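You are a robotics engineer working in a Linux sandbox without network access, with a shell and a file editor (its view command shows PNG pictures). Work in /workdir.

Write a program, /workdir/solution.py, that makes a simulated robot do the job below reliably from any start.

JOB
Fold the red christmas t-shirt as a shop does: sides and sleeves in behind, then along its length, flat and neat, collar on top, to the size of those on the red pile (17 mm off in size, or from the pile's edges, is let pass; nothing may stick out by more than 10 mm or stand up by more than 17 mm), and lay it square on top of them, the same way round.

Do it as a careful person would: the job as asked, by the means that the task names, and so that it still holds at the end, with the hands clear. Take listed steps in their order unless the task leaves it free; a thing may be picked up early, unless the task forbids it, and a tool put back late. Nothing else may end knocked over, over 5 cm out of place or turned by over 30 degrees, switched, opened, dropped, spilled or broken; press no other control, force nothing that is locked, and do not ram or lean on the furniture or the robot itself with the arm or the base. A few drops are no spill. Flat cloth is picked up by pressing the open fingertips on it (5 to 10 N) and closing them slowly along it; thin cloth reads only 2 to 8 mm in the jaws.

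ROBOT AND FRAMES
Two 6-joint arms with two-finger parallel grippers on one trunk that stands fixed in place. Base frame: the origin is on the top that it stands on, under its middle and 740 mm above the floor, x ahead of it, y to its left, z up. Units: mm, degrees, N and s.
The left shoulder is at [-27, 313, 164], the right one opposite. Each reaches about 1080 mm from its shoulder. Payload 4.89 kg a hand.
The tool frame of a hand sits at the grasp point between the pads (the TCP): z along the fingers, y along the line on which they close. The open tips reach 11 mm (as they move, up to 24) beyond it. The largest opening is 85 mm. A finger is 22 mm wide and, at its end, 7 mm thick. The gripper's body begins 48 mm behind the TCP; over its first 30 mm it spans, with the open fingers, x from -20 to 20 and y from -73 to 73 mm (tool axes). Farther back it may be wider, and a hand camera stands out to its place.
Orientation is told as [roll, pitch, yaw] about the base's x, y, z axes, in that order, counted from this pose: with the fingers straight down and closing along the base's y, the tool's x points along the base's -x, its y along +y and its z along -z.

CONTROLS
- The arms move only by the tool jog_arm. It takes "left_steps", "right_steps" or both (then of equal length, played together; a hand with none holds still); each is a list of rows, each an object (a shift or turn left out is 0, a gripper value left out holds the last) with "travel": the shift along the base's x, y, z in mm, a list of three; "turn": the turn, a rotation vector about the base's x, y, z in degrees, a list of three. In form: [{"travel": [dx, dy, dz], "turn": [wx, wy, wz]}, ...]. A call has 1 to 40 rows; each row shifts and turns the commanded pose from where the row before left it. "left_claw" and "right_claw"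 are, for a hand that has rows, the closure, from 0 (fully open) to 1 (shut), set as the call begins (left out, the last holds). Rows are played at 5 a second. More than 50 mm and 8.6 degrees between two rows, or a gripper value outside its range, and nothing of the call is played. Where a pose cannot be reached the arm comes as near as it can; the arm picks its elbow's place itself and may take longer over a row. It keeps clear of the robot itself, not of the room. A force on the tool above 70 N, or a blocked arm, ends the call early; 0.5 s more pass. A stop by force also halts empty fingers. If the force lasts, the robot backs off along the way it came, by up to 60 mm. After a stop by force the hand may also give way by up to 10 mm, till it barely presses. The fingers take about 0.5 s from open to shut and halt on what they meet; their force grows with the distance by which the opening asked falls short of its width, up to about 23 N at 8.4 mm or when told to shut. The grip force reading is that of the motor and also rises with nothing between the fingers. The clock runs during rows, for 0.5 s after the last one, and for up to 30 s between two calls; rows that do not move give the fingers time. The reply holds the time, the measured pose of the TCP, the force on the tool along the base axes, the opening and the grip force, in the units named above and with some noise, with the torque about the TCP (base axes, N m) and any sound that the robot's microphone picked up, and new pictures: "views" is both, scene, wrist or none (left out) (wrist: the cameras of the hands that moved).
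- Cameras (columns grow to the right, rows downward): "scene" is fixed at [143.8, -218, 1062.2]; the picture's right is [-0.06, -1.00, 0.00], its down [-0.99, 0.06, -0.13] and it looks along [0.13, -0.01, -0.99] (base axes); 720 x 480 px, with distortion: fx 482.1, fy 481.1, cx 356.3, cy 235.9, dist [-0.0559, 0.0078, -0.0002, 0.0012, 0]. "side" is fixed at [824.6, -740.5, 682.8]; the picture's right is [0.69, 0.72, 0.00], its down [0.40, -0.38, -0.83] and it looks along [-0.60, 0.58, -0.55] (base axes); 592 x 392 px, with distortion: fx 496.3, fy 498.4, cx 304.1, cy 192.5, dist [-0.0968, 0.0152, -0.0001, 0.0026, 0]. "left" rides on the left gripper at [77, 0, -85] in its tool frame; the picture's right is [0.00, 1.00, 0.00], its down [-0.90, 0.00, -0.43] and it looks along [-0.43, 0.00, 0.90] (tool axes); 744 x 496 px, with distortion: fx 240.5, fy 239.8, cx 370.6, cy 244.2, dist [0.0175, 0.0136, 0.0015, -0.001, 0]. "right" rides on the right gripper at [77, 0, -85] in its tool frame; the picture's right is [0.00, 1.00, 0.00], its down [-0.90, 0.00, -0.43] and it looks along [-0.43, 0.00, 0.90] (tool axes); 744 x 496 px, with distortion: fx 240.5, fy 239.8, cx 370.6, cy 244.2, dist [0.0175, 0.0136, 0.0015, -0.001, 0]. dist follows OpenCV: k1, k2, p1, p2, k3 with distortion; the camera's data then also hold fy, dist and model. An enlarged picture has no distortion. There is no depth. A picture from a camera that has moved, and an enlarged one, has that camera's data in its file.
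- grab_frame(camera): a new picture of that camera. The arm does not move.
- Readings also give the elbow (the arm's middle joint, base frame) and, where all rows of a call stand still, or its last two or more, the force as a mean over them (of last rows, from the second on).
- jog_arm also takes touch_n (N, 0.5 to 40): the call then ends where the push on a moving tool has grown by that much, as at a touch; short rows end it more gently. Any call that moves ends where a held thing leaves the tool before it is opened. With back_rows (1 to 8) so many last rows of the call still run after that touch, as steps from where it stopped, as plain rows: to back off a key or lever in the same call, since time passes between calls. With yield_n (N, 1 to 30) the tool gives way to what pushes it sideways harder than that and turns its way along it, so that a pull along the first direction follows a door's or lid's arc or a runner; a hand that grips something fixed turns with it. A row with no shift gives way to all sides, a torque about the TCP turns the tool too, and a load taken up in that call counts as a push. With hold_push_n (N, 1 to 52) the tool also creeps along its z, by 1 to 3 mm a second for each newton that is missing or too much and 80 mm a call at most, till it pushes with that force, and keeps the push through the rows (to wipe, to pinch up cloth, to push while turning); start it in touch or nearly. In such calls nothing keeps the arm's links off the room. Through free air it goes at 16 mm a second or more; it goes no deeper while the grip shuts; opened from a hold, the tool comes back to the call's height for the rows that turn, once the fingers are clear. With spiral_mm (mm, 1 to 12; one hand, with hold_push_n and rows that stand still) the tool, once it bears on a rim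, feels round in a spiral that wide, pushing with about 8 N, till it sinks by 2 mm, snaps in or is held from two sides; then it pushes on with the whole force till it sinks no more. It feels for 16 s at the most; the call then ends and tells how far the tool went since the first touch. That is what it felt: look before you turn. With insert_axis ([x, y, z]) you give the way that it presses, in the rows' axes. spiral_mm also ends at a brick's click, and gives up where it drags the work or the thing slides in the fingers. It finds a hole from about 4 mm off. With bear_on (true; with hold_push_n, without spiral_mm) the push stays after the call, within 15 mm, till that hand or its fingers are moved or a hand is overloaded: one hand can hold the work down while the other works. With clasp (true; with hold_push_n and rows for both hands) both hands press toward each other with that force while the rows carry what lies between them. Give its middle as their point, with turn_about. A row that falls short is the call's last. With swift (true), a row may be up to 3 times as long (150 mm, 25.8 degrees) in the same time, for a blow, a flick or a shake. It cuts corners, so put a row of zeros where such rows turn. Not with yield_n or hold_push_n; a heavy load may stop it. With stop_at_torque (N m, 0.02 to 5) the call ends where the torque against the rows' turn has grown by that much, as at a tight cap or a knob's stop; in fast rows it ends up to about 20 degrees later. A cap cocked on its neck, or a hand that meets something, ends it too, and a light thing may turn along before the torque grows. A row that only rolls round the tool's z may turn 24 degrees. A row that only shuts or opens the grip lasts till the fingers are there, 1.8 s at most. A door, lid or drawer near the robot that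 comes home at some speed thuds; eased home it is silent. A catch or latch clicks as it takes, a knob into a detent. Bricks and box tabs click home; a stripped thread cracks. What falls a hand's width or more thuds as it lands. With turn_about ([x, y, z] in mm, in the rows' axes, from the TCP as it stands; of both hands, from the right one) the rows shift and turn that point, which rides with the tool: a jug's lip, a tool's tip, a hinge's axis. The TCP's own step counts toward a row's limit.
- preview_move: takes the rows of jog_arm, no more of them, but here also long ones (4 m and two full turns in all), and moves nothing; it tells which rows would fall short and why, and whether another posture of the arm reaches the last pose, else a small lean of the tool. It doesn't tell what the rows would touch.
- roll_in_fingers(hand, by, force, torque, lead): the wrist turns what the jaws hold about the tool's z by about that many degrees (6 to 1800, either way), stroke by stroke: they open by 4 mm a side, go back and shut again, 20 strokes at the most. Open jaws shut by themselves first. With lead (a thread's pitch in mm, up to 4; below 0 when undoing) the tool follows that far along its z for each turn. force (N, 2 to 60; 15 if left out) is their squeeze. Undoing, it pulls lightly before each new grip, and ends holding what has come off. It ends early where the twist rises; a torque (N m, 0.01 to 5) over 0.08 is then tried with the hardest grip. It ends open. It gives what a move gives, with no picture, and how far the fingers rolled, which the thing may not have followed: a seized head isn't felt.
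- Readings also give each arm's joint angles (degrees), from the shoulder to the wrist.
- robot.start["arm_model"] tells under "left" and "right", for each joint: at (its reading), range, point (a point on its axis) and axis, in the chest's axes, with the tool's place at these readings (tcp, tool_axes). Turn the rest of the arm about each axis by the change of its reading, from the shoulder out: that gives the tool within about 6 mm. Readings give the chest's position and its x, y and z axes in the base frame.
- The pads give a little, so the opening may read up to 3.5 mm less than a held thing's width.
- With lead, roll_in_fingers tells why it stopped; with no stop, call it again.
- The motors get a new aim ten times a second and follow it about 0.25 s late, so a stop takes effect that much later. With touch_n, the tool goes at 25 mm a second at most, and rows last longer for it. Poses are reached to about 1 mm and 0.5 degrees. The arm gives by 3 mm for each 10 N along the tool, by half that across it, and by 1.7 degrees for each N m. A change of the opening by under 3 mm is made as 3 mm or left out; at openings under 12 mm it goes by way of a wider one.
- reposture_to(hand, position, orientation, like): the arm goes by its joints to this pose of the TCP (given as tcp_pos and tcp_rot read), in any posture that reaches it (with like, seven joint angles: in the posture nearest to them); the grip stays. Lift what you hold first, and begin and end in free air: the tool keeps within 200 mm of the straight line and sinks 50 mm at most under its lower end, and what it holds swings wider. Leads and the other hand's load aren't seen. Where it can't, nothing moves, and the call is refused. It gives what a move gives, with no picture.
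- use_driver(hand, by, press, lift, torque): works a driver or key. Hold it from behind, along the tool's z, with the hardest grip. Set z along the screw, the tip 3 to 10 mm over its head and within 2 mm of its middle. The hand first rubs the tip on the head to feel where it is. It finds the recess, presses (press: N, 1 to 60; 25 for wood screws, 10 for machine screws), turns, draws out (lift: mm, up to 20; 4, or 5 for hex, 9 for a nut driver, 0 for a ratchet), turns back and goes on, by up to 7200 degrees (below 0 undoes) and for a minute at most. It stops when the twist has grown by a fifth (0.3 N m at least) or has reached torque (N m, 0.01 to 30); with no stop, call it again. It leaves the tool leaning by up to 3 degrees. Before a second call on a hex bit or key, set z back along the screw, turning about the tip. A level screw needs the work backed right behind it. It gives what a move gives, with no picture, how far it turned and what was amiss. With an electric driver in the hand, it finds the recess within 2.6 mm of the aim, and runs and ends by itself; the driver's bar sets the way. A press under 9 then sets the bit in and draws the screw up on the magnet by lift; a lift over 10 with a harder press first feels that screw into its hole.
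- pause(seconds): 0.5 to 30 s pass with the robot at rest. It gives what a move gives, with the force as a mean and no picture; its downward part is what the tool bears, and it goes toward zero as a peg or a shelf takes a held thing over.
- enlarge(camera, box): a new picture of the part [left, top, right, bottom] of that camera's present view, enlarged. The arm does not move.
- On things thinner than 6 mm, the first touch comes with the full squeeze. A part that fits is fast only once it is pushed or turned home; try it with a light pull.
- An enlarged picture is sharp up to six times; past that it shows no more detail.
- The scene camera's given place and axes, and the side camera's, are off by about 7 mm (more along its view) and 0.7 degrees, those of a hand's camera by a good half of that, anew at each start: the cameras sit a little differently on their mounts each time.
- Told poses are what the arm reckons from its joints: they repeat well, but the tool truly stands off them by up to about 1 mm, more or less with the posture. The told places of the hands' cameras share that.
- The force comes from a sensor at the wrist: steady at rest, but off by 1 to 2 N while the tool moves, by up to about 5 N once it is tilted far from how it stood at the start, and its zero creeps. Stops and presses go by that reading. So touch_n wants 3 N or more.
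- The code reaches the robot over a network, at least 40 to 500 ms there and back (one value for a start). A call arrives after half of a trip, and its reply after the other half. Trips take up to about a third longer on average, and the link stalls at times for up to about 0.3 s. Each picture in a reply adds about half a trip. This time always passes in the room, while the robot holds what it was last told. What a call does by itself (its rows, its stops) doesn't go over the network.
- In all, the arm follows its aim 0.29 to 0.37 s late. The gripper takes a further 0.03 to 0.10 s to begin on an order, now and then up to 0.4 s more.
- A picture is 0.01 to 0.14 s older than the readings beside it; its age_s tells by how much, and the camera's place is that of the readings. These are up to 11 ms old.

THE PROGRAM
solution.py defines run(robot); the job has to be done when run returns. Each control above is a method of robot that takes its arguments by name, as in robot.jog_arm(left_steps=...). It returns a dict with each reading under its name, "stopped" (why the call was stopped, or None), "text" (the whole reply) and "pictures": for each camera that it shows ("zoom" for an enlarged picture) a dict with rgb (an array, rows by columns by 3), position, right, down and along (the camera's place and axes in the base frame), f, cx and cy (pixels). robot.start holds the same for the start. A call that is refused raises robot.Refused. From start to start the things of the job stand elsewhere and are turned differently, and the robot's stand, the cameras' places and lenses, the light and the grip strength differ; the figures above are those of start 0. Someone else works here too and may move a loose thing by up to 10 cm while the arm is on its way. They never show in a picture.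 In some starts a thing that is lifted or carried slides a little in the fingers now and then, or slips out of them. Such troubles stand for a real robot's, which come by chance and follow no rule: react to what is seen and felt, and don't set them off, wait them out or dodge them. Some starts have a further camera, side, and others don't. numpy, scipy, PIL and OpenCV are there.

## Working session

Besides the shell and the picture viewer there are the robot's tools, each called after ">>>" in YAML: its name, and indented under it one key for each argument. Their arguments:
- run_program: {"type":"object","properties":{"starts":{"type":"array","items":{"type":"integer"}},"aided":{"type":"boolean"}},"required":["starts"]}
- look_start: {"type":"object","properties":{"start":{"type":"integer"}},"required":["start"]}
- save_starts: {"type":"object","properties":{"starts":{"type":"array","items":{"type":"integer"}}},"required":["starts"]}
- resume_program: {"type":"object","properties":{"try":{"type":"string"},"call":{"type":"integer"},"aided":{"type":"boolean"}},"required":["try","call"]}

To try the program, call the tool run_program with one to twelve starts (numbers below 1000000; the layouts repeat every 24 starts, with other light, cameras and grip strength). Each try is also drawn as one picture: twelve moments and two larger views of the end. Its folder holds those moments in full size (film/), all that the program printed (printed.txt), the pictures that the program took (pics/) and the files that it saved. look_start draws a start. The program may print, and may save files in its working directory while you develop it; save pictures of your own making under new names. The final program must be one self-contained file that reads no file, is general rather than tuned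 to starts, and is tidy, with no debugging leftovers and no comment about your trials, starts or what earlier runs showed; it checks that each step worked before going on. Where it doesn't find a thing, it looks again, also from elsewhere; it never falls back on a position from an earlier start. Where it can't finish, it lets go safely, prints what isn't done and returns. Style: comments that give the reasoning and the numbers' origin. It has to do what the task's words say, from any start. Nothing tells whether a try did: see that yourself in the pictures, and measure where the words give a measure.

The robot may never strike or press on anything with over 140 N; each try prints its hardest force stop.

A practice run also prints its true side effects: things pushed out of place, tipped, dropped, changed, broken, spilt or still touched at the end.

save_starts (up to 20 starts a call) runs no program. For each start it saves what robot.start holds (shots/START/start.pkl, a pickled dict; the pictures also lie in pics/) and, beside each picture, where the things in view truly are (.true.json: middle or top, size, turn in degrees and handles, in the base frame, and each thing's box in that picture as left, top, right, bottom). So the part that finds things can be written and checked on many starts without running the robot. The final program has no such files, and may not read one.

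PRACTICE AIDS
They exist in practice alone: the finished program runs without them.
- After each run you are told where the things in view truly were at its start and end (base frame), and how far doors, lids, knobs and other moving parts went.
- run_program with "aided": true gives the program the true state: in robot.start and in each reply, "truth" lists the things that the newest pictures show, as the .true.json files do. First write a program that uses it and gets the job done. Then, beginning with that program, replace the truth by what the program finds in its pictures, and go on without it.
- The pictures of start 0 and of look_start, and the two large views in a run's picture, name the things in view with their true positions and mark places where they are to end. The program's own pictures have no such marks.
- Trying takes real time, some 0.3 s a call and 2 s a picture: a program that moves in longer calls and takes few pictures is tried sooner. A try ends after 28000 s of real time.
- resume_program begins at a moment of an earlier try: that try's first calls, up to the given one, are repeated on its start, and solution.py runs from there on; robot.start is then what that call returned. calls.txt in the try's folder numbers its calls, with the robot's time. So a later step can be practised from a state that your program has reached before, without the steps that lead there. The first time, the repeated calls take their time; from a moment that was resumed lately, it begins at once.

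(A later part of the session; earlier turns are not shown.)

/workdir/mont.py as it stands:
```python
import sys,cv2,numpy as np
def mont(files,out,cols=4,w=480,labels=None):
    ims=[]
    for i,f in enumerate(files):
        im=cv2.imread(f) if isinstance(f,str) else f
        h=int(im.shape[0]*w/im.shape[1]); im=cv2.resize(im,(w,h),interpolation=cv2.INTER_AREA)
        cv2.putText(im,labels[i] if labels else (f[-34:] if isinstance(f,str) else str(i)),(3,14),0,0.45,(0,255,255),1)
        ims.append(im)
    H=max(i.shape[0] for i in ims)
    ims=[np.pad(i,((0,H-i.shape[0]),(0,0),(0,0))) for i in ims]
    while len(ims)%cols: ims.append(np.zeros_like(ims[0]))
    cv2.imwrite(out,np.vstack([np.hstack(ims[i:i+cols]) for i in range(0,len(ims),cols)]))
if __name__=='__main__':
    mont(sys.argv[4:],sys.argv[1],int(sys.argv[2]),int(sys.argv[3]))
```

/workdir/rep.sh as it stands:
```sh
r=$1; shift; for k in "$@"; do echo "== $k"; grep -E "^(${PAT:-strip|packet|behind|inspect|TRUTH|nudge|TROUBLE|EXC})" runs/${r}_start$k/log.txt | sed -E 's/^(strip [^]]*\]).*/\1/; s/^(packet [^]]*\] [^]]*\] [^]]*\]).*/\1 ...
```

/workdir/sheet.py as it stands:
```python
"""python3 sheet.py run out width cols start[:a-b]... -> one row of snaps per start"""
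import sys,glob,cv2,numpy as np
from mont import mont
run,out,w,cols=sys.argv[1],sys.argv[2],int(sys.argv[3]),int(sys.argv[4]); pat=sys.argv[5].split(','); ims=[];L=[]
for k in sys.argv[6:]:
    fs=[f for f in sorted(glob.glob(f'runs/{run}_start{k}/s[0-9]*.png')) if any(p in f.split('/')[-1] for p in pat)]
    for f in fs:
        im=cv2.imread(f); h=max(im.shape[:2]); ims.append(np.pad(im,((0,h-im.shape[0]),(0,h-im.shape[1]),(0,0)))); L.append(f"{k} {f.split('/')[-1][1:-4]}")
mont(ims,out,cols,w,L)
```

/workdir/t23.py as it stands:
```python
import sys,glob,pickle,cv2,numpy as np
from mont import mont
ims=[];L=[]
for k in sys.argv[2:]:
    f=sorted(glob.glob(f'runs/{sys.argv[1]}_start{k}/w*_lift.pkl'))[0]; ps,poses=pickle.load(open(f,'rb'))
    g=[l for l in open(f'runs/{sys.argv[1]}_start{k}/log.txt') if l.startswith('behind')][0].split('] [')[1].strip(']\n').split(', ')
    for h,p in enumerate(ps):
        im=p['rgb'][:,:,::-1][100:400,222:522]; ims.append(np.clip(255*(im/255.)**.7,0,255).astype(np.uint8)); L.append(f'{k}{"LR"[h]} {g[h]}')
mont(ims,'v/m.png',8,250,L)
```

```bash
cd /workdir; PAT="strip|packet|   holds|   torque|behind|swing|inspect|TRUTH|TROUBLE|EXC" sh rep.sh 028 48 49 51 53 57 58 62 68 | sed 's/, /,/g' | cut -c1-130; python3 sheet.py 028 v/m.png 280 7 zhang,zheld,_final 48 49 51 53 57 58 62 68
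```

```text
== 48
strip [187.8,453]
packet [193.5,225.3] [-92.8,84.9] 0.88 [-95.4,88]
packet [191.5,225.7] [-91.6,88.4] 1.0 [-93,90.4]
   holds [0.6,4] [210.8,214] [191.7,212.7] 48.1
   torque [np.float64(-0.17),np.float64(-0.09)]
behind [6.8,6.8] [6.5,3.2] 48
TROUBLE the fingers caught only one half of the packet ['
packet [194,214.9] [-86,93.8] 0.86 [-87.2,96.2]
   holds [4.9,2.9] [210.8,207.5] [203.1,212.8] 46.0
   torque [np.float64(-0.17),np.float64(-0.11)]
behind [6.8,6] [6.5,5.3] 46
inspect [-0.7,-1.3,18.7,30] [[3.2,-8.6]] [199.5,244.3] [9.4,15.1] 0.75
TRUTH corners [[-83,-79],[101,-90],[58,126],[-73,122]] thick 49.0 neck [-8.2,56.3]
inspect [17.4,-4,-0,46.9] [[-61,49],[-3,-7]] [192.7,247.5] [-1,26.7] -8.1
TRUTH corners [[-109,-60],[16,-30],[80,121],[-75,129]] thick 92.0 neck [-0.6,110.5]
inspect [11,-3,-5,51] [[-30,60],[-3,-10]] [183.7,267] [-6.8,27.4] 2.1
TRUTH corners [[-64,-65],[41,1],[61,160],[-102,119]] thick 77.0 neck [-23.2,128.1]
== 49
strip [183,450.4]
packet [188.7,226.8] [-93,91.9] 0.98 [-91.9,88.7]
   holds [0,0.6] [214,213.5] [191.8,203.1] 51.2
   torque [np.float64(0.02),np.float64(-0.0)]
behind [8.4,8] [7.2,6.4] 51
swing [26.2,-11] 71.0 [[26,-67]]
swing [19.4,-9.4] 71.0 [[19,-66]]
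swing [6.3,-0.7] 71.0 [[6,-57]]
inspect [13.3,-1.9,6.2,25] [[-6.1,16.1]] [193,242.8] [-3.6,14.7] -2.3
TRUTH corners [[-102,-67],[79,-74],[84,130],[-86,132]] thick 37.0 neck [7,114]
TROUBLE a move ended early: stopped in row 7 (right hand)
inspect [54,-4,1,36] [[-36.4,23.1]] [231.2,251] [-14.9,12.9] 8.2
TRUTH corners [[-108,-63],[60,-50],[83,134],[-146,101]] thick 46.0 neck [-57.2,113.4]
inspect [41.3,-3.4,1.1,42.3] [[-41,84],[-3,-5]] [221.8,253.6] [-20.8,23.5] -0.93
TRUTH corners [[-113,-51],[59,-37],[85,133],[-138,108]] thick 40.0 neck [-54.8,139.5]
== 51
strip [183,448.2]
packet [192.7,230.6] [-94.1,94.8] 0.67 [-89.9,73.4]
   holds [3,2.7] [215.1,225.2] [199.8,194.4] 59.8
   torque [np.float64(-0.03),np.float64(-0.06)]
behind [7.6,6.5] [7.2,6] 59
swing [48.2,-14.3] 73.6 [[49,-71]]
swing [-9.5,11.6] 73.6 [[-9,-45]]
swing [-5.3,2.2] 73.6 [[-4,-55]]
inspect [29.8,-2.1,11.1,24.4] [[-14.2,7.4]] [205.5,236.4] [-8.3,6.6] -8.5
TRUTH corners [[-120,-57],[73,-92],[92,115],[-63,136]] thick 39.0 neck [-1.4,105.1]
inspect [56,-2,12,62] [[-64,123],[-2,-1]] [242.2,273.1] [-26.8,28.2] -6.6
TRUTH corners [[-147,18],[55,-21],[101,101],[-102,177]] thick 64.0 neck [-24.3,150.5]
inspect [57,-2,11,94] [[-63,187],[-2,0]] [244.9,312.5] [-27,48.1] -5.9
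TRUTH corners [[-139,42],[74,28],[101,107],[-113,177]] thick 48.0 neck [-28.7,168.4]
== 53
strip [181.4,431.8]
packet [182.6,222.8] [-91.3,90.6] 0.82 [-82.2,82.9]
   holds [3.4,1.5] [219.1,211.1] [185.8,183.9] 62.3
   torque [np.float64(0.22),np.float64(0.02)]
behind [8.1,9.9] [7.5,8.4] 62
swing [8,0.2] 62.8 [[10,-61],[9,-50]]
swing [5.4,-5.1] 63.2 [[7,-61]]
inspect [3.5,1.7,6.8,-1.8] [[7.5,-8.6]] [188.9,220.6] [0.9,-0.44] 1.58
TRUTH corners [[-87,-103],[94,-95],[82,108],[-94,97]] thick 42.0 neck [9.9,86.4]
inspect [0,-6,11,61] [[1,6],[-19,122]] [194.1,276.1] [5.3,33.8] -0.25
TRUTH corners [[-82,-12],[81,-13],[95,115],[-83,141]] thick 57.0 neck [-9.3,124.7]
inspect [8,-6,13,109] [[2,6],[-10,194]] [199.6,327.4] [-1.3,56.3] -5.2
TRUTH corners [[-89,49],[81,35],[43,202],[-53,198]] thick 54.0 neck [-12.3,161.8]
== 57
strip [184.4,436.4]
packet [186.9,227.7] [-90.7,93.5] 1.0 [-89.6,92.8]
   holds [1.4,5.9] [227.7,207.9] [180.6,198] 64.0
   torque [np.float64(0.16),np.float64(-0.09)]
behind [8.5,8.1] [7.8,7] 64
inspect [5.7,-6.8,14.2,19.7] [[22.5,18.3]] [191.7,234] [4.9,10.5] 3.9
TRUTH corners [[-70,-90],[99,-53],[79,130],[-93,106]] thick 42.0 neck [6,109]
TROUBLE a place is out of reach
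inspect [5.8,-7.5,8.1,34.4] [[6,64.5]] [194.9,248.8] [1.3,21] 0.1
TRUTH corners [[72,-58],[88,140],[-71,142],[-88,-47]] thick 40.0 neck [27,133]
inspect [5.8,-7.5,3.9,35.4] [[6.1,80.3]] [190.8,249.7] [-0.8,21.5] 0.11
TRUTH corners [[-88,-45],[78,-46],[84,141],[-77,137]] thick 39.0 neck [24,129]
== 58
strip [177.8,435.7]
packet [183.2,224.9] [-91.1,89.8] 1.0 [-90.1,83.7]
packet [181,226.3] [-90.4,89.6] 1.0 [-88.9,84.8]
   holds [1.5,5] [226.3,209.2] [179.5,200.6] 64.0
   torque [np.float64(0.04),np.float64(-0.02)]
behind [8.5,8.5] [8.1,7.5] 64
swing [49.2,-8.6] 69.4 [[50,-69]]
swing [18.3,-2.7] 69.4 [[19,-63]]
swing [-0.6,11.5] 69.4 [[0,-49]]
inspect [29.2,-8,-2.2,15.4] [[-15,24.1]] [206.9,230.1] [-15.5,11.4] -0.87
TRUTH corners [[-121,-53],[37,-81],[83,109],[-82,129]] thick 42.0 neck [21.4,114.8]
inspect [29.4,-8,-2.6,27.1] [[-14.6,27.2]] [207.7,241.6] [-15.8,17.4] -0.44
TRUTH corners [[-121,-50],[38,-82],[84,109],[-74,131]] thick 34.0 neck [24.1,115.6]
inspect [26,-7,-2,65] [[2,8],[-16,121]] [205.7,279.7] [-14,36] -0.36
TRUTH corners [[-117,9],[48,-20],[62,176],[-73,166]] thick 35.0 neck [18.1,143.4]
== 62
strip [183.9,442.1]
packet [191.6,217.4] [-94.4,94] 0.81 [-94.1,82.2]
   holds [3.1,3.4] [216.3,205.7] [190.9,208.4] 54.3
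   torque [np.float64(0.29),np.float64(-0.13)]
behind [8.1,5.9] [7.1,4.7] 54
TROUBLE the fingers caught only one half of the packet ['
packet [195.5,210] [-97.4,92.1] 0.79 [-98,78.7]
   holds [0.3,4.8] [209.6,202.1] [192.8,216.5] 49.7
   torque [np.float64(0.23),np.float64(-0.17)]
behind [7.8,5.9] [7.1,4.7] 49
TROUBLE the fingers caught only one half of the packet ['
packet [197.5,209.3] [-98.8,90.7] 0.71 [-92.1,84.8]
   holds [0.4,5] [209.3,198.5] [193.8,216.2] 52.5
   torque [np.float64(0.23),np.float64(-0.12)]
behind [7.1,6.5] [6.8,5.9] 52
swing [0.1,-7.4] 75.9 [[3,-94],[-28,-95]]
inspect [5.9,-0.6,11.4,0.2] [[-0.6,-25.1]] [197.5,219.9] [2.9,0.2] 0.17
TRUTH corners [[-86,-88],[91,-100],[84,111],[-92,96]] thick 45.0 neck [3,79.3]
TROUBLE a move ended early: stopped in row 6 (right hand)
== 68
TROUBLE the fingers did not catch the cloth ['lay_by_hem:
strip [192.6,435.9]
packet [192.5,247.9] [-95,87.6] 1.0 [-95.2,71]
   holds [0,13.6] [230.9,231] [164.6,185.6] 64.0
   torque [np.float64(0.16),np.float64(0.02)]
behind [5.5,6.9] [4.4,6] 64
TROUBLE the fingers caught only one half of the packet ['
packet [192.4,236.8] [-91.4,91.7] 1.0 [-92.2,74.1]
   holds [0.6,12] [218.6,223.9] [181.2,187.4] 68.0
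   torque [np.float64(0.11),np.float64(-0.11)]
behind [6.4,8.5] [6,7.6] 68
swing [28.1,-4.2] 73.7 [[31,-70],[16,-84]]
swing [15.3,-5.9] 63.3 [[17,-64]]
swing [8.8,1.3] 69.8 [[11,-63],[-0,-68]]
inspect [22.9,12.8,3,-1.8] [[6.8,-9]] [198.2,228.3] [-8,-4.2] -5.2
TRUTH corners [[-116,-85],[78,-109],[91,77],[-88,78]] thick 53.0 neck [29.2,86.2]
inspect [18.9,-6.6,2.8,35.5] [[17.7,20.1]] [196.1,255.2] [-7.1,20.9] -3.9
TRUTH corners [[-103,-58],[74,-89],[58,144],[-91,85]] thick 52.0 neck [26.6,152.1]
inspect [18.9,-6.6,3,32.3] [[11.7,30.6]] [196.4,252.9] [-7.1,19.7] -3.9
TRUTH corners [[-95,-72],[75,-88],[63,146],[-92,86]] thick 43.0 neck [22.4,149.3]
```

View /workdir/v/m.png

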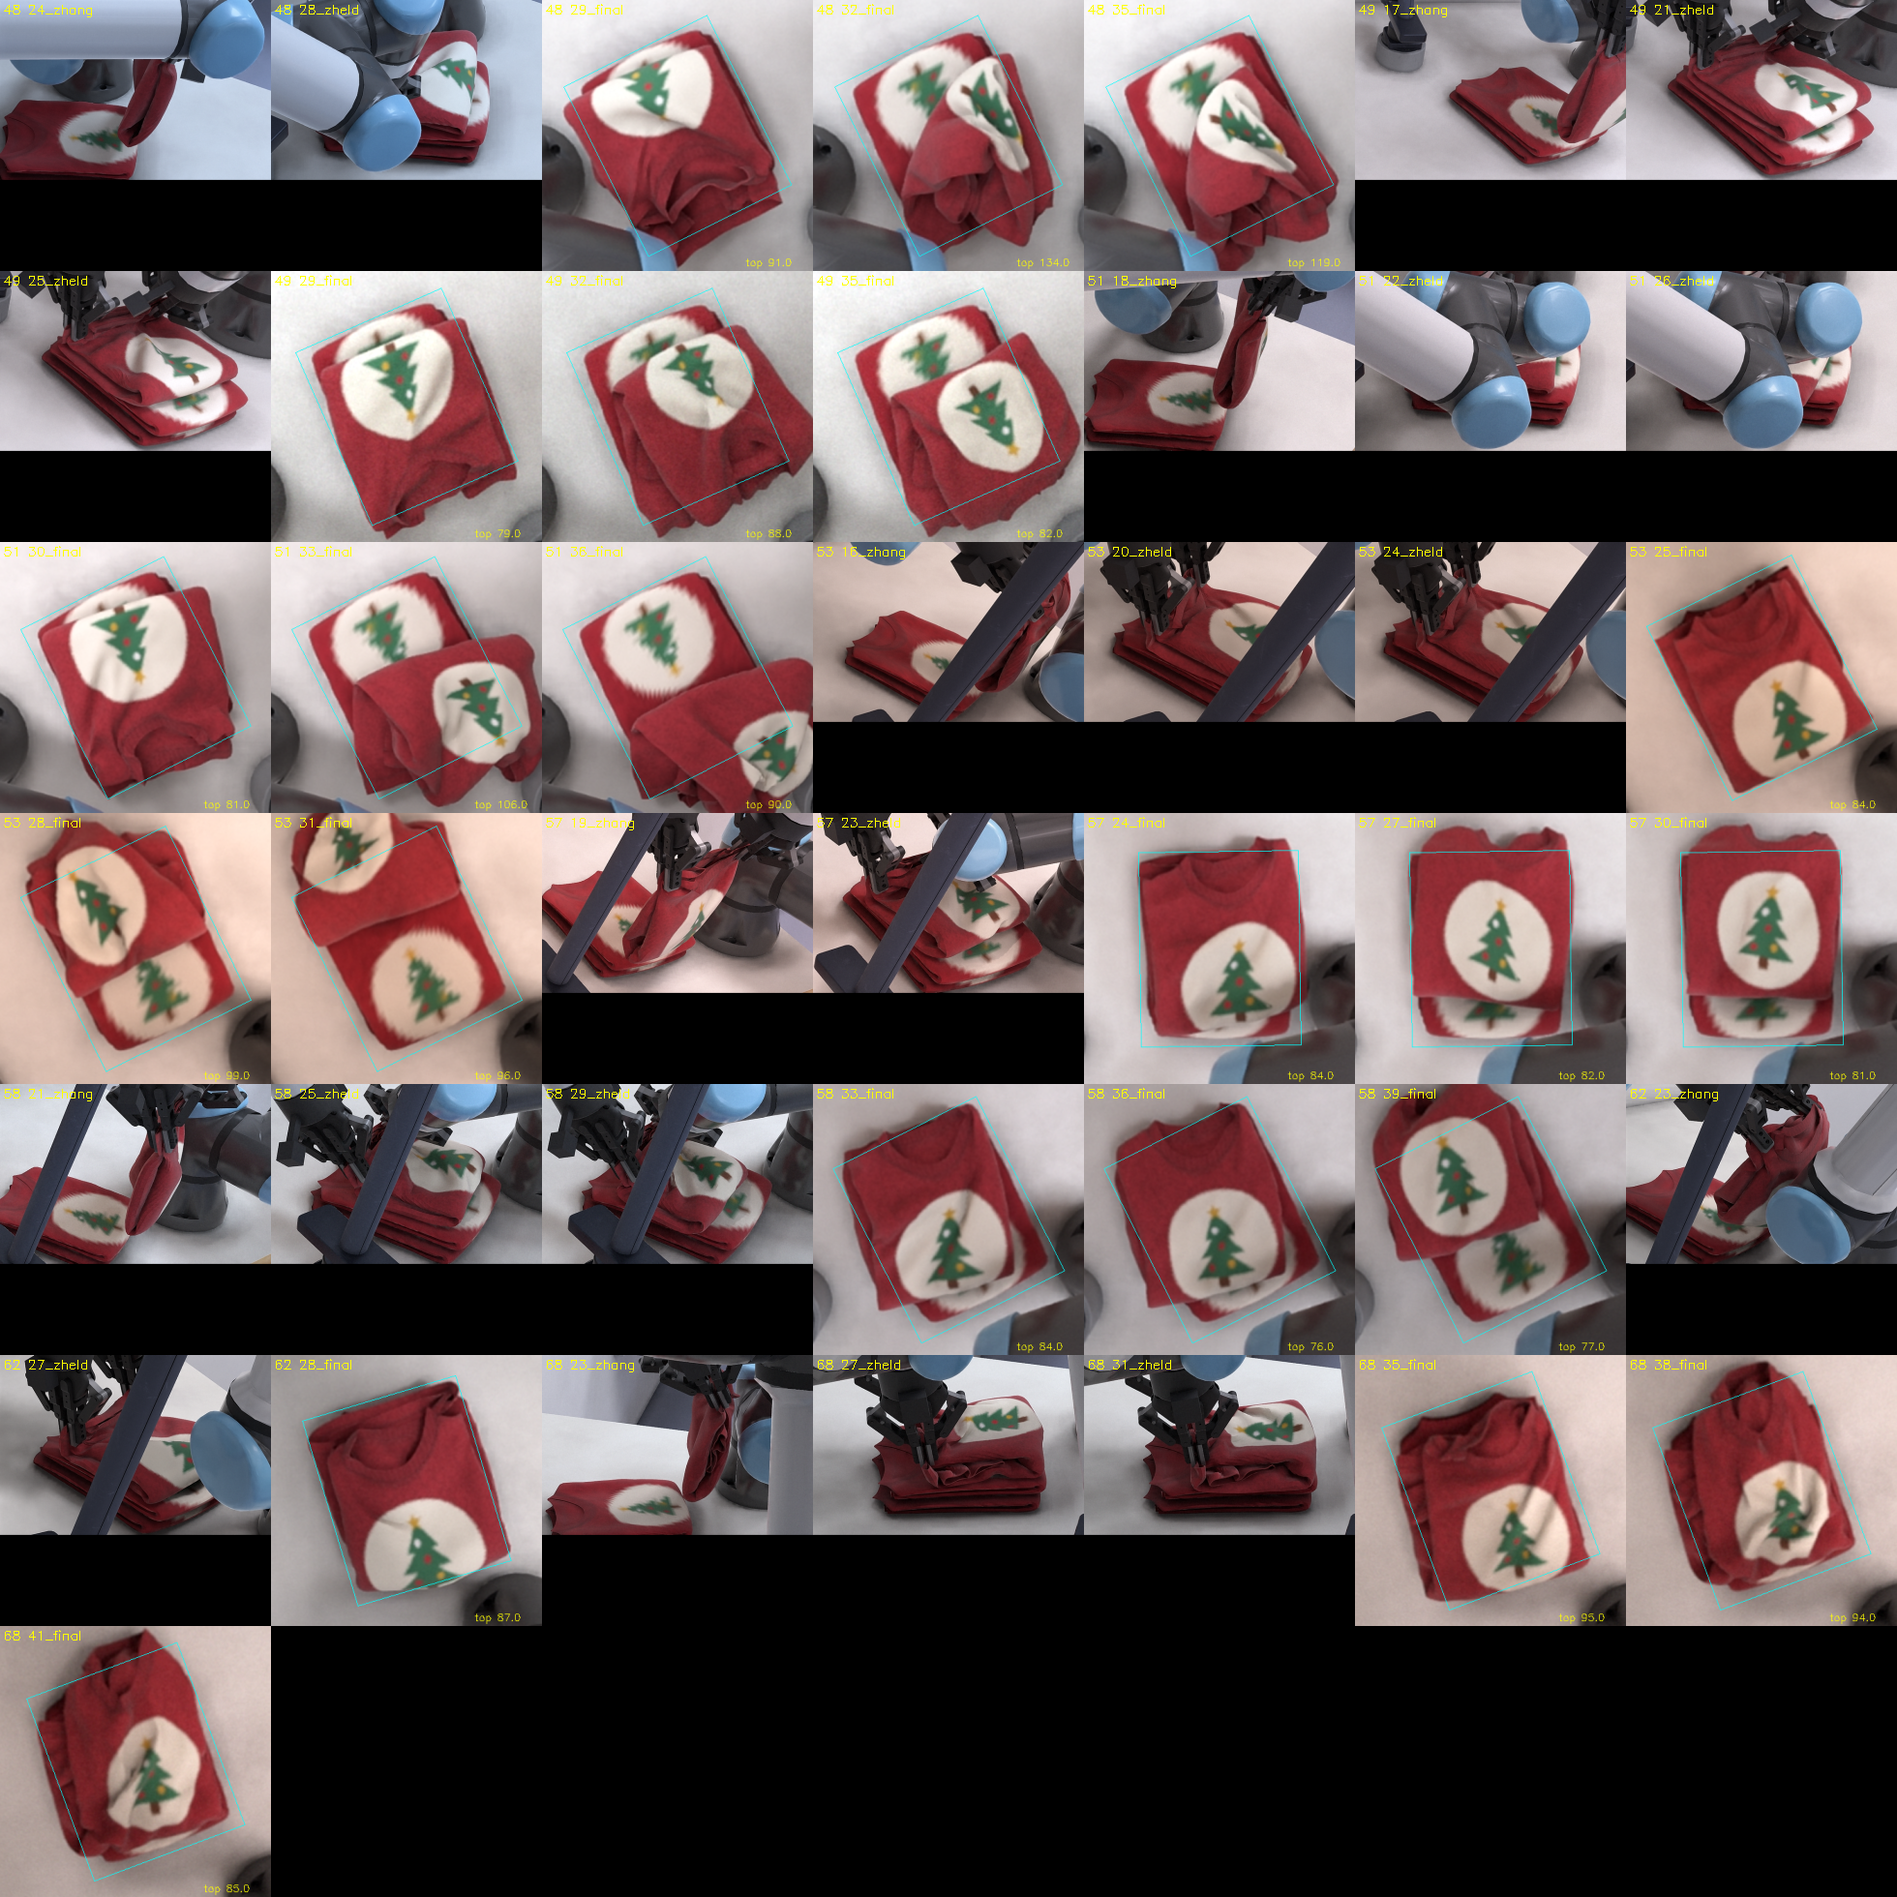

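```bash
cd /workdir; for k in 53 58; do echo "== $k"; awk '/^smooth/{f++} f==1' runs/028_start$k/log.txt | grep -vE "^    T|snap" | cut -c1-135 | head -12; done; python3 t22.py 028 49 53 57 58 68 | cut -c1-230 | grep -vE "^\[-?[0-9]{3}"; grep -h "^real" runs/028_start*/log.txt | tr '\n' ' '
```

```text
== 53
smooth -52 40 5 [[[-154, 23, 11], [26, 13, 8]], [[-154, 18, 9], [26, 13, 8]]]
   drag/press 373.9 | [218,-158,54,-154,30,15] F[1,0,0] 40.3/0 | [146,-193,52,26,18,11] F[0,0,0] 40.0/0
   drag/press 375.0 | [218,-158,54,-154,30,15] F[0,0,4] 40.3/0 | [146,-193,52,26,18,11] F[0,-1,3] 40.0/0
   drag/press 376.1 | [218,-158,54,-154,30,15] F[0,0,4] 40.3/0 | [146,-193,51,26,18,11] F[0,-1,4] 40.0/0
   drag/press 377.3 | [218,-158,54,-154,30,15] F[0,0,4] 40.3/1 | [146,-193,50,26,18,11] F[0,0,6] 40.0/0
   smooth/drag 379.9 | [308,-114,51,-154,18,9] F[-2,-2,0] 40.0/0 | [146,-193,48,26,16,9] F[1,0,2] 40.0/0
   smooth/drag 381.6 | [308,-114,101,-154,18,9] F[0,1,0] 40.3/0 | [146,-193,98,26,20,14] F[0,0,0] 39.7/0
choice 6.7 [1, 0]
== 58
smooth 0 85 14 [[[-153, 38, 19], [27, 24, 16]], [[-153, 30, 15], [27, 25, 16]]]
   drag/press 470.3 | [152,-186,57,-153,46,23] F[0,0,0] 85.2/0 | [80,-222,57,27,29,19] F[-1,1,0] 85.2/0
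   drag/press 471.4 | [152,-186,57,-153,46,23] F[0,0,2] 85.2/0 | [80,-222,55,27,29,19] F[-2,1,0] 85.2/0
   drag/press 472.5 | [152,-186,56,-153,46,23] F[0,-1,2] 85.2/0 | [80,-222,52,27,29,19] F[-1,1,1] 85.2/0
   drag/press 473.6 | [152,-186,54,-153,46,23] F[0,0,2] 85.2/0 | [80,-222,49,27,29,19] F[-1,1,2] 85.2/0
   drag/press 474.7 | [152,-186,52,-153,46,23] F[0,1,2] 85.2/0 | [80,-222,46,27,29,19] F[-2,1,2] 85.2/0
   drag/press 475.9 | [152,-186,52,-153,46,23] F[0,0,2] 85.2/0 | [80,-222,43,27,29,19] F[-3,1,6] 85.5/0
   smooth/drag 478.5 | [241,-140,49,-153,30,15] F[0,0,0] 85.2/0 | [80,-222,41,27,25,16] F[-1,0,4] 85.5/1
   smooth/drag 480.1 | [241,-140,99,-153,30,15] F[0,0,0] 85.2/0 | [80,-222,91,27,29,21] F[-1,1,-1] 85.2/0
   __init__/look 485.6 | [345,568,260,-100,1,0] F[1,-1,0] 85.2/0 | [255,-192,300,0,19,2] F[-1,1,-1] 85.2/0
inspect [29.4, -8, -2.6, 27.1] [[-14.6, 27.2]] [207.7, 241.6] [-15.8, 17.4] -0.44
TRUTH corners [[-121, -50], [38, -82], [84, 109], [-74, 131]] thick 34.0 neck [24.1, 115.6] pile err [-1.4, 2.4] -0.05
== 49 pile [195. 184.] -156 top 39 carry 19 14 13 [
[39,-139,254] y0 l[-3,-22] F-1 g6.8 | [-108,-140,254] y0 l[-3,1] F0 g6.4 | [-61,-145,274] [5,-156,272] [38,-125,214] [-25,-135,186] [-32,-146,249]
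[75,64,74] y0 l[-19,-32] F0 g6.8 | [-72,63,70] y-1 l[-9,3] F1 g6.4 | [-26,58,92] [38,49,82] [75,53,50] [12,16,59] [3,58,68]
[12,-139,254] y0 l[-3,-22] F0 g6.8 | [-134,-140,254] y0 l[-3,1] F0 g6.4 | [-88,-145,274] [-22,-156,271] [12,-127,211] [-52,-134,178] [-58,-145,249]
[75,64,74] y0 l[-19,-32] F0 g6.8 | [-72,63,70] y-1 l[-9,3] F2 g6.4 | [-26,58,93] [38,49,83] [75,51,50] [6,17,56] [3,58,67]
[75,64,74] y0 l[-19,-32] F-1 g30.0 | [-72,63,70] y-1 l[-9,3] F2 g30.4 | [-23,69,91] [33,56,86] [72,49,50] [4,14,56] [4,50,74]
[75,119,124] y0 l[-26,-38] F0 g30.0 | [-72,119,120] y-1 l[-9,3] F1 g30.4 | [-23,126,55] [41,130,52] [72,51,52] [3,15,57] [7,115,53]
== 53 pile [ 209. -220.] 26 top 31 carry 19 14 72 [
[-65,-142,236] y-23 l[-20,33] F-1 g7.5 | [66,-133,236] y0 l[-28,51] F-1 g8.4 | [-34,-149,270] [35,-129,247] [78,-134,211] [-41,-143,209] [11,-146,239]
[-65,52,64] y-4 l[-10,17] F0 g7.2 | [65,61,62] y0 l[0,23] F2 g8.7 | [-28,50,91] [37,61,88] [74,36,48] [-43,26,49] [13,50,69]
[-78,-141,236] y-24 l[-22,33] F-2 g7.2 | [53,-133,236] y0 l[-31,54] F-1 g8.4 | [-48,-146,273] [20,-131,245] [66,-131,204] [-52,-148,204] [-2,-147,239]
[-65,52,64] y-4 l[-10,17] F0 g7.2 | [65,61,62] y0 l[0,23] F2 g8.4 | [-26,51,91] [36,61,89] [75,29,49] [-44,21,50] [13,50,69]
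[-65,52,64] y-4 l[-10,17] F-1 g30.4 | [65,61,62] y0 l[0,23] F0 g30.4 | [-25,70,85] [35,74,87] [75,28,52] [-42,22,53] [16,50,71]
[-66,107,114] y-4 l[-10,17] F-1 g30.4 | [65,116,112] y0 l[0,23] F0 g30.4 | [-28,95,59] [37,99,61] [75,29,53] [-42,22,54] [13,86,47]
== 57 pile [ 137. -227.] 0 top 33 carry 19 14 35 [
[-74,-150,239] y-3 l[-3,12] F-1 g7.0 | [75,-128,239] y1 l[-9,-27] F0 g6.7 | [-28,-158,253] [41,-139,253] [-7,-134,205] [-52,-150,233] [21,-150,238]
[-76,45,66] y-0 l[-13,12] F0 g7.0 | [72,67,73] y1 l[-37,-37] F4 g7.0 | [-32,42,85] [37,55,75] [-4,41,54] [-54,47,64] [18,46,66]
[-76,45,66] y-0 l[-13,12] F0 g30.3 | [72,67,73] y1 l[-37,-37] F2 g30.0 | [-28,63,83] [33,64,88] [-3,40,58] [-52,55,60] [22,42,75]
[-77,100,116] y-0 l[-14,12] F0 g30.3 | [72,122,123] y1 l[-41,-40] F2 g30.0 | [-37,98,51] [28,115,53] [-5,42,59] [-54,60,51] [6,106,49]
== 58 pile [ 121. -202.] 27 top 37 carry 19 14 83 [
[-67,39,72] y-1 l[-10,32] F1 g7.5 | [71,56,76] y0 l[-39,-27] F1 g7.2 | [-29,46,110] [19,53,74] [-2,51,57] [-38,39,58] [22,46,66]
[-67,39,72] y-1 l[-8,37] F0 g7.5 | [71,56,76] y0 l[-39,-27] F1 g7.2 | [-29,51,110] [19,55,75] [-7,44,53] [-39,36,60] [22,46,67]
[-67,39,72] y-1 l[-8,37] F0 g30.4 | [71,56,76] y0 l[-39,-27] F0 g30.4 | [-26,68,104] [12,66,78] [-7,44,56] [-39,40,62] [21,41,74]
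[-68,94,122] y-1 l[-8,37] F0 g30.4 | [71,111,126] y0 l[-39,-27] F-1 g30.4 | [-25,121,56] [20,100,54] [-7,47,56] [-48,61,53] [22,112,54]
== 68 pile [ 264. -221.] 21 top 31 carry 19 14 39 [
[-98,-141,237] y-11 l[-14,27] F-1 g4.4 | [33,-147,237] y0 l[-10,49] F1 g7.1 | [-88,-140,241] [-2,-136,231] [24,-155,216] [-118,-144,192] [-11,-160,237]
[-57,45,63] y-1 l[-9,10] F0 g4.4 | [75,39,62] y-1 l[0,23] F2 g7.6 | [-46,47,66] [39,53,61] [61,29,48] [-80,23,62] [31,28,66]
[-57,45,63] y-1 l[-9,10] F0 g4.4 | [75,39,62] y-1 l[0,23] F2 g7.6 | [-45,47,65] [37,53,61] [59,26,47] [-83,24,63] [30,28,65]
[-57,45,63] y-1 l[-9,10] F-1 g30.4 | [75,39,62] y-1 l[0,23] F0 g30.4 | [-44,56,65] [37,58,55] [60,25,51] [-84,18,63] [30,27,77]
[-56,100,113] y-1 l[-9,10] F-1 g30.4 | [75,95,112] y-1 l[0,23] F0 g30.4 | [-43,63,52] [37,60,45] [60,26,52] [-85,21,63] [33,85,70]
real 3084.9 46.2 real 2672.9 36.8 real 1479.5 16.4 real 2783.7 35.8 real 2791.2 34.7 real 1792.2 28.9 real 2551.4 39.8 real 2994.0 41.4 real 2205.6 15.1 real 2581.0 40.7 real 794.1 7.6 real 3040.1 43.9 
```

```bash
cd /workdir; for k in 49 50 62 67; do echo "== $k"; grep -B2 -E "! \['stopped.*(limit|left the tool)" runs/028_start$k/log.txt | grep -v "^    T" | cut -c1-150; done; python3 sheet.py 028 v/m.png 240 8 shirt,tail,half 50 56 61 67
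```

```text
== 49
   drag/press 177.8 | [248,-34,0,-173,2,0] F[-1,0,2] 0.0/24 | [282,-307,-2,5,9,7] F[0,-1,2] 0.0/25
    ! ['stopped in row 1 (right hand): the force on the tool passed its limit at 70 N (the readings are from after the stop); the commanded pose is no
--
smooth 52 40 4 [[[-156, -26, -13], [204, 6, 2]], [[-156, -21, -9], [204, 6, 2]]]
   drag/press 374.6 | [142,218,63,-156,-31,-16] F[-1,0,-1] 40.4/0 | [215,250,57,204,6,2] F[1,0,1] 40.8/0
    ! ['stopped in row 7 (right hand): the force on the tool passed its limit at 70 N (the readings are from after the stop); the commanded pose is no
== 50
   drag/press 183.5 | [249,-12,1,-172,2,0] F[0,0,2] 0.0/31 | [285,-285,-2,8,8,4] F[2,0,0] 0.0/30
    ! ['stopped in row 1 (right hand): the force on the tool passed its limit at 70 N (the readings are from after the stop); the commanded pose is no
--
   drag/press 186.3 | [249,-14,-1,-173,1,-1] F[0,0,2] 0.0/31 | [287,-284,0,8,8,4] F[0,1,2] 0.0/30
    ! ['stopped in row 1 (right hand): the force on the tool passed its limit at 70 N (the readings are from after the stop); the commanded pose is no
--
   fold_side/follow 257.7 | [280,42,22,90,0,0] F[0,0,0] 3.2/10 | [345,-312,22,65,6,2] F[0,1,0] 0.0/31
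    ! ['stopped in row 5 (right hand): the held thing left the tool; the commanded pose is now the measured one']
== 62
   __init__/look 486.2 | [340,567,260,-100,0,0] F[0,-1,0] 85.6/0 | [369,-270,300,0,15,0] F[0,1,2] 85.2/0
    ! ['stopped in row 6 (right hand): the held thing left the tool; the commanded pose is now the measured one']
== 67
   drag/press 140.3 | [246,31,0,9,2,-1] F[1,-1,1] 0.0/26 | [290,-240,-2,9,4,3] F[-1,0,1] 0.0/26
    ! ['stopped in row 1 (right hand): the force on the tool passed its limit at 70 N (the readings are from after the stop); the commanded pose is no
```

```bash
cd /workdir; grep -l hold_push *.py src*/*.py | tr '\n' ' '; echo; for k in 49 51 53 57 58; do echo -n "$k: "; grep -B4 -m1 "^packet" runs/028_start$k/log.txt | grep -oE "^   [a-z_/]+ [0-9.]+" | tail -1; done; awk '$0 ~ /27[0-9]\.|28[0-9]\./' runs/028_start49/calls.txt | cut -c1-100 | head -20; grep -E "fold_length/release|^arc|^strip" runs/028_start49/log.txt | cut -c1-140; python3 sheet.py 028 v/m.png 240 8 shirt,tail,half 50 56 61 67
```

```text
lib0.py 
49:    shirt/look 288.5
51:    shirt/look 269.3
53:    shirt/look 302.1
57:    shirt/look 342.1
58:    shirt/look 366.7
166 270.5 s jog_arm
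167 270.7 s grab_frame
168 271.0 s preview_move
169 273.3 s jog_arm
170 274.5 s jog_arm
171 274.7 s preview_move
172 277.1 s jog_arm
173 277.7 s preview_move
174 283.7 s jog_arm
175 283.9 s grab_frame
176 284.5 s preview_move
177 288.5 s jog_arm
178 288.8 s grab_frame
179 289.1 s enlarge
strip [183, 450.4] [91, 92, 89, 88, 87, 86, 85, 85, 86, 88, 90, 91] [88, 89, 92, 91, 89, 89, 88, 88, 88, 90, 91, 91] [[9, -0], [435, 435]]
arc 157.8 402.1 437.1 0.78 [7.7, 428.7] -1.71
   fold_length/release 274.5 | [428,-196,20,-175,0,0] F[-1,0,0] 30.4/0 | [288,-214,20,5,0,0] F[0,0,0] 29.6/0
   fold_length/release 277.1 | [431,-246,70,-175,1,1] F[-1,1,-1] 30.4/0 | [291,-264,70,5,3,1] F[0,0,0] 29.6/0
```

View /workdir/v/m.png

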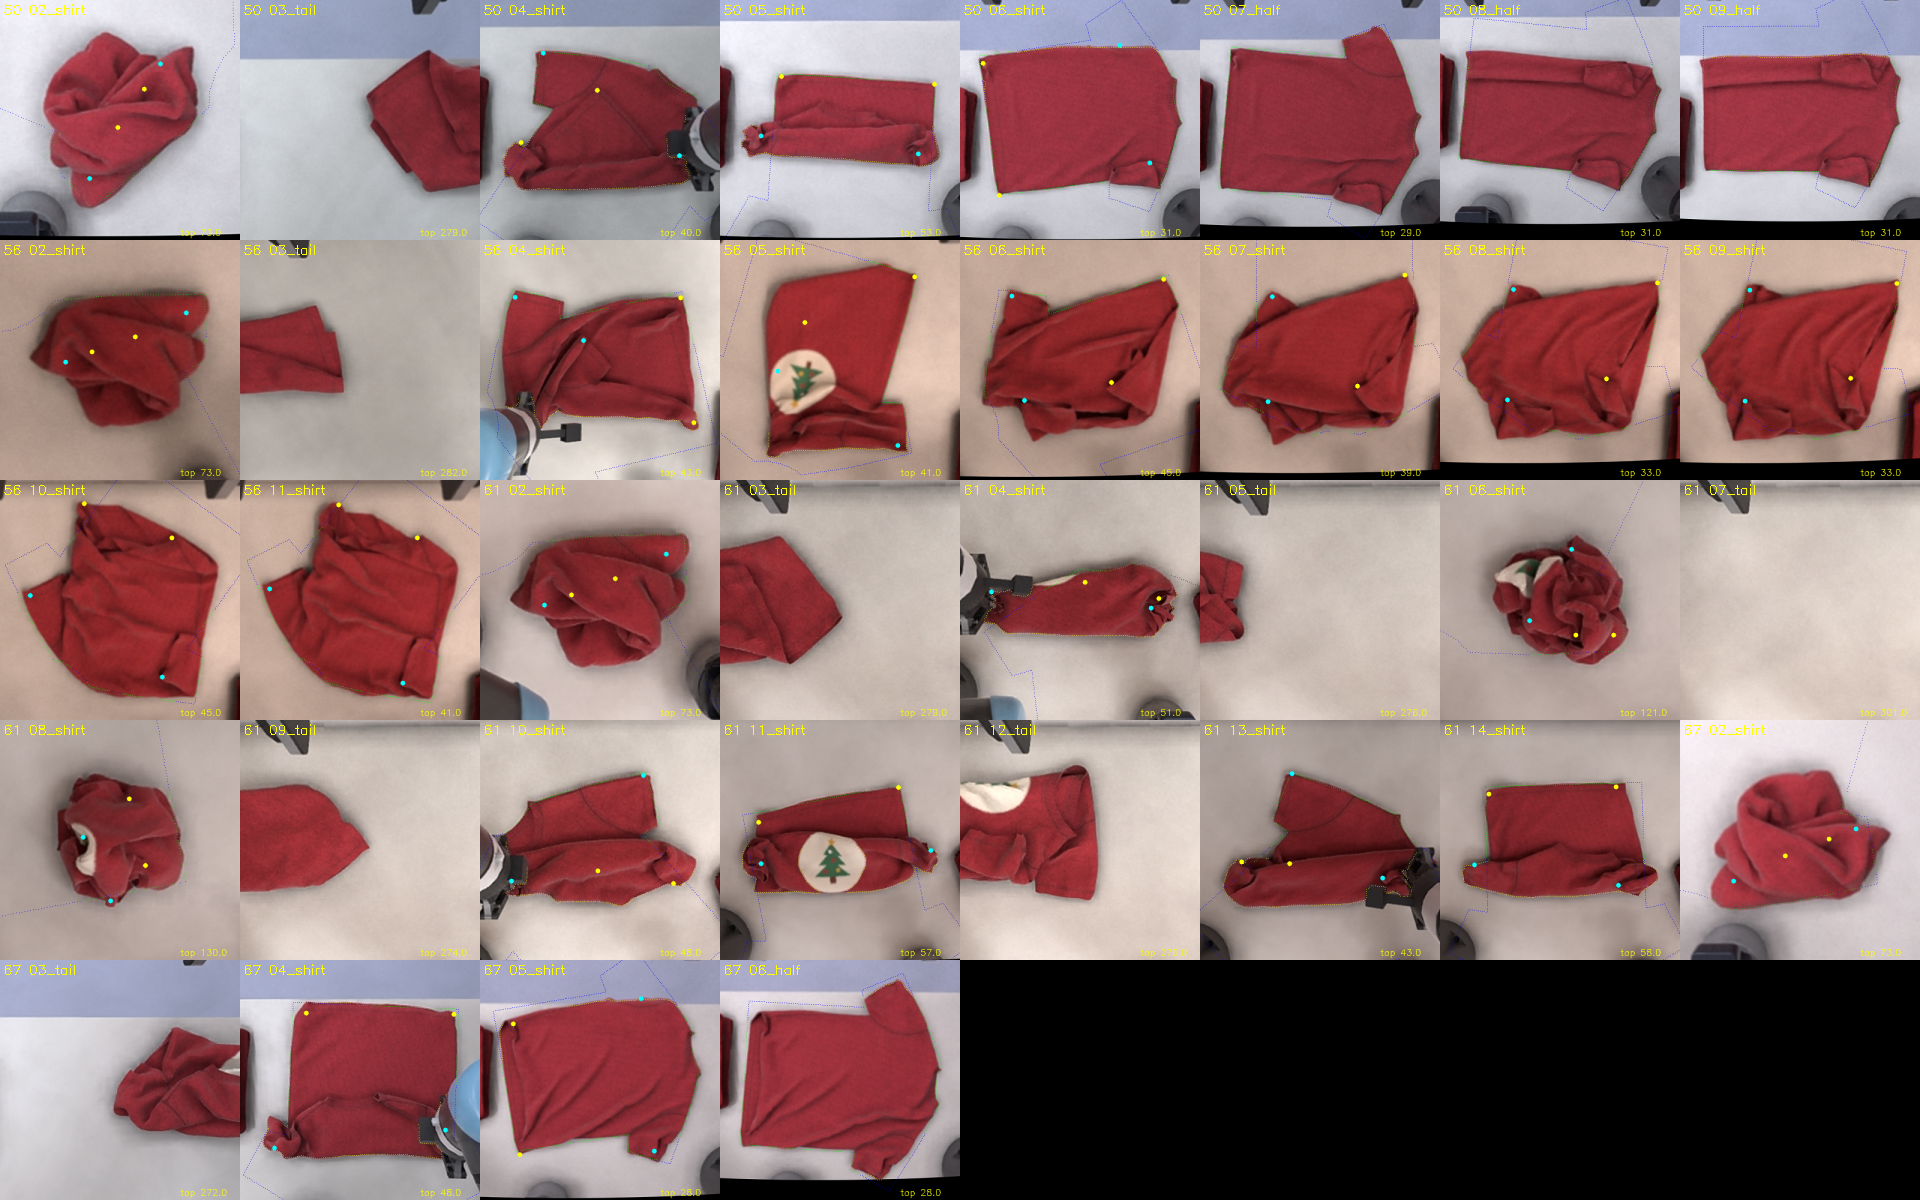

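```bash
cd /workdir; sed -i 's/\[100:400,222:522\]/[90:330,222:522]/; s/,8,250,L/,4,450,L/' t23.py; python3 t23.py 028 49 51 53 57 58 62 48 68
```

```text
(no output)
```

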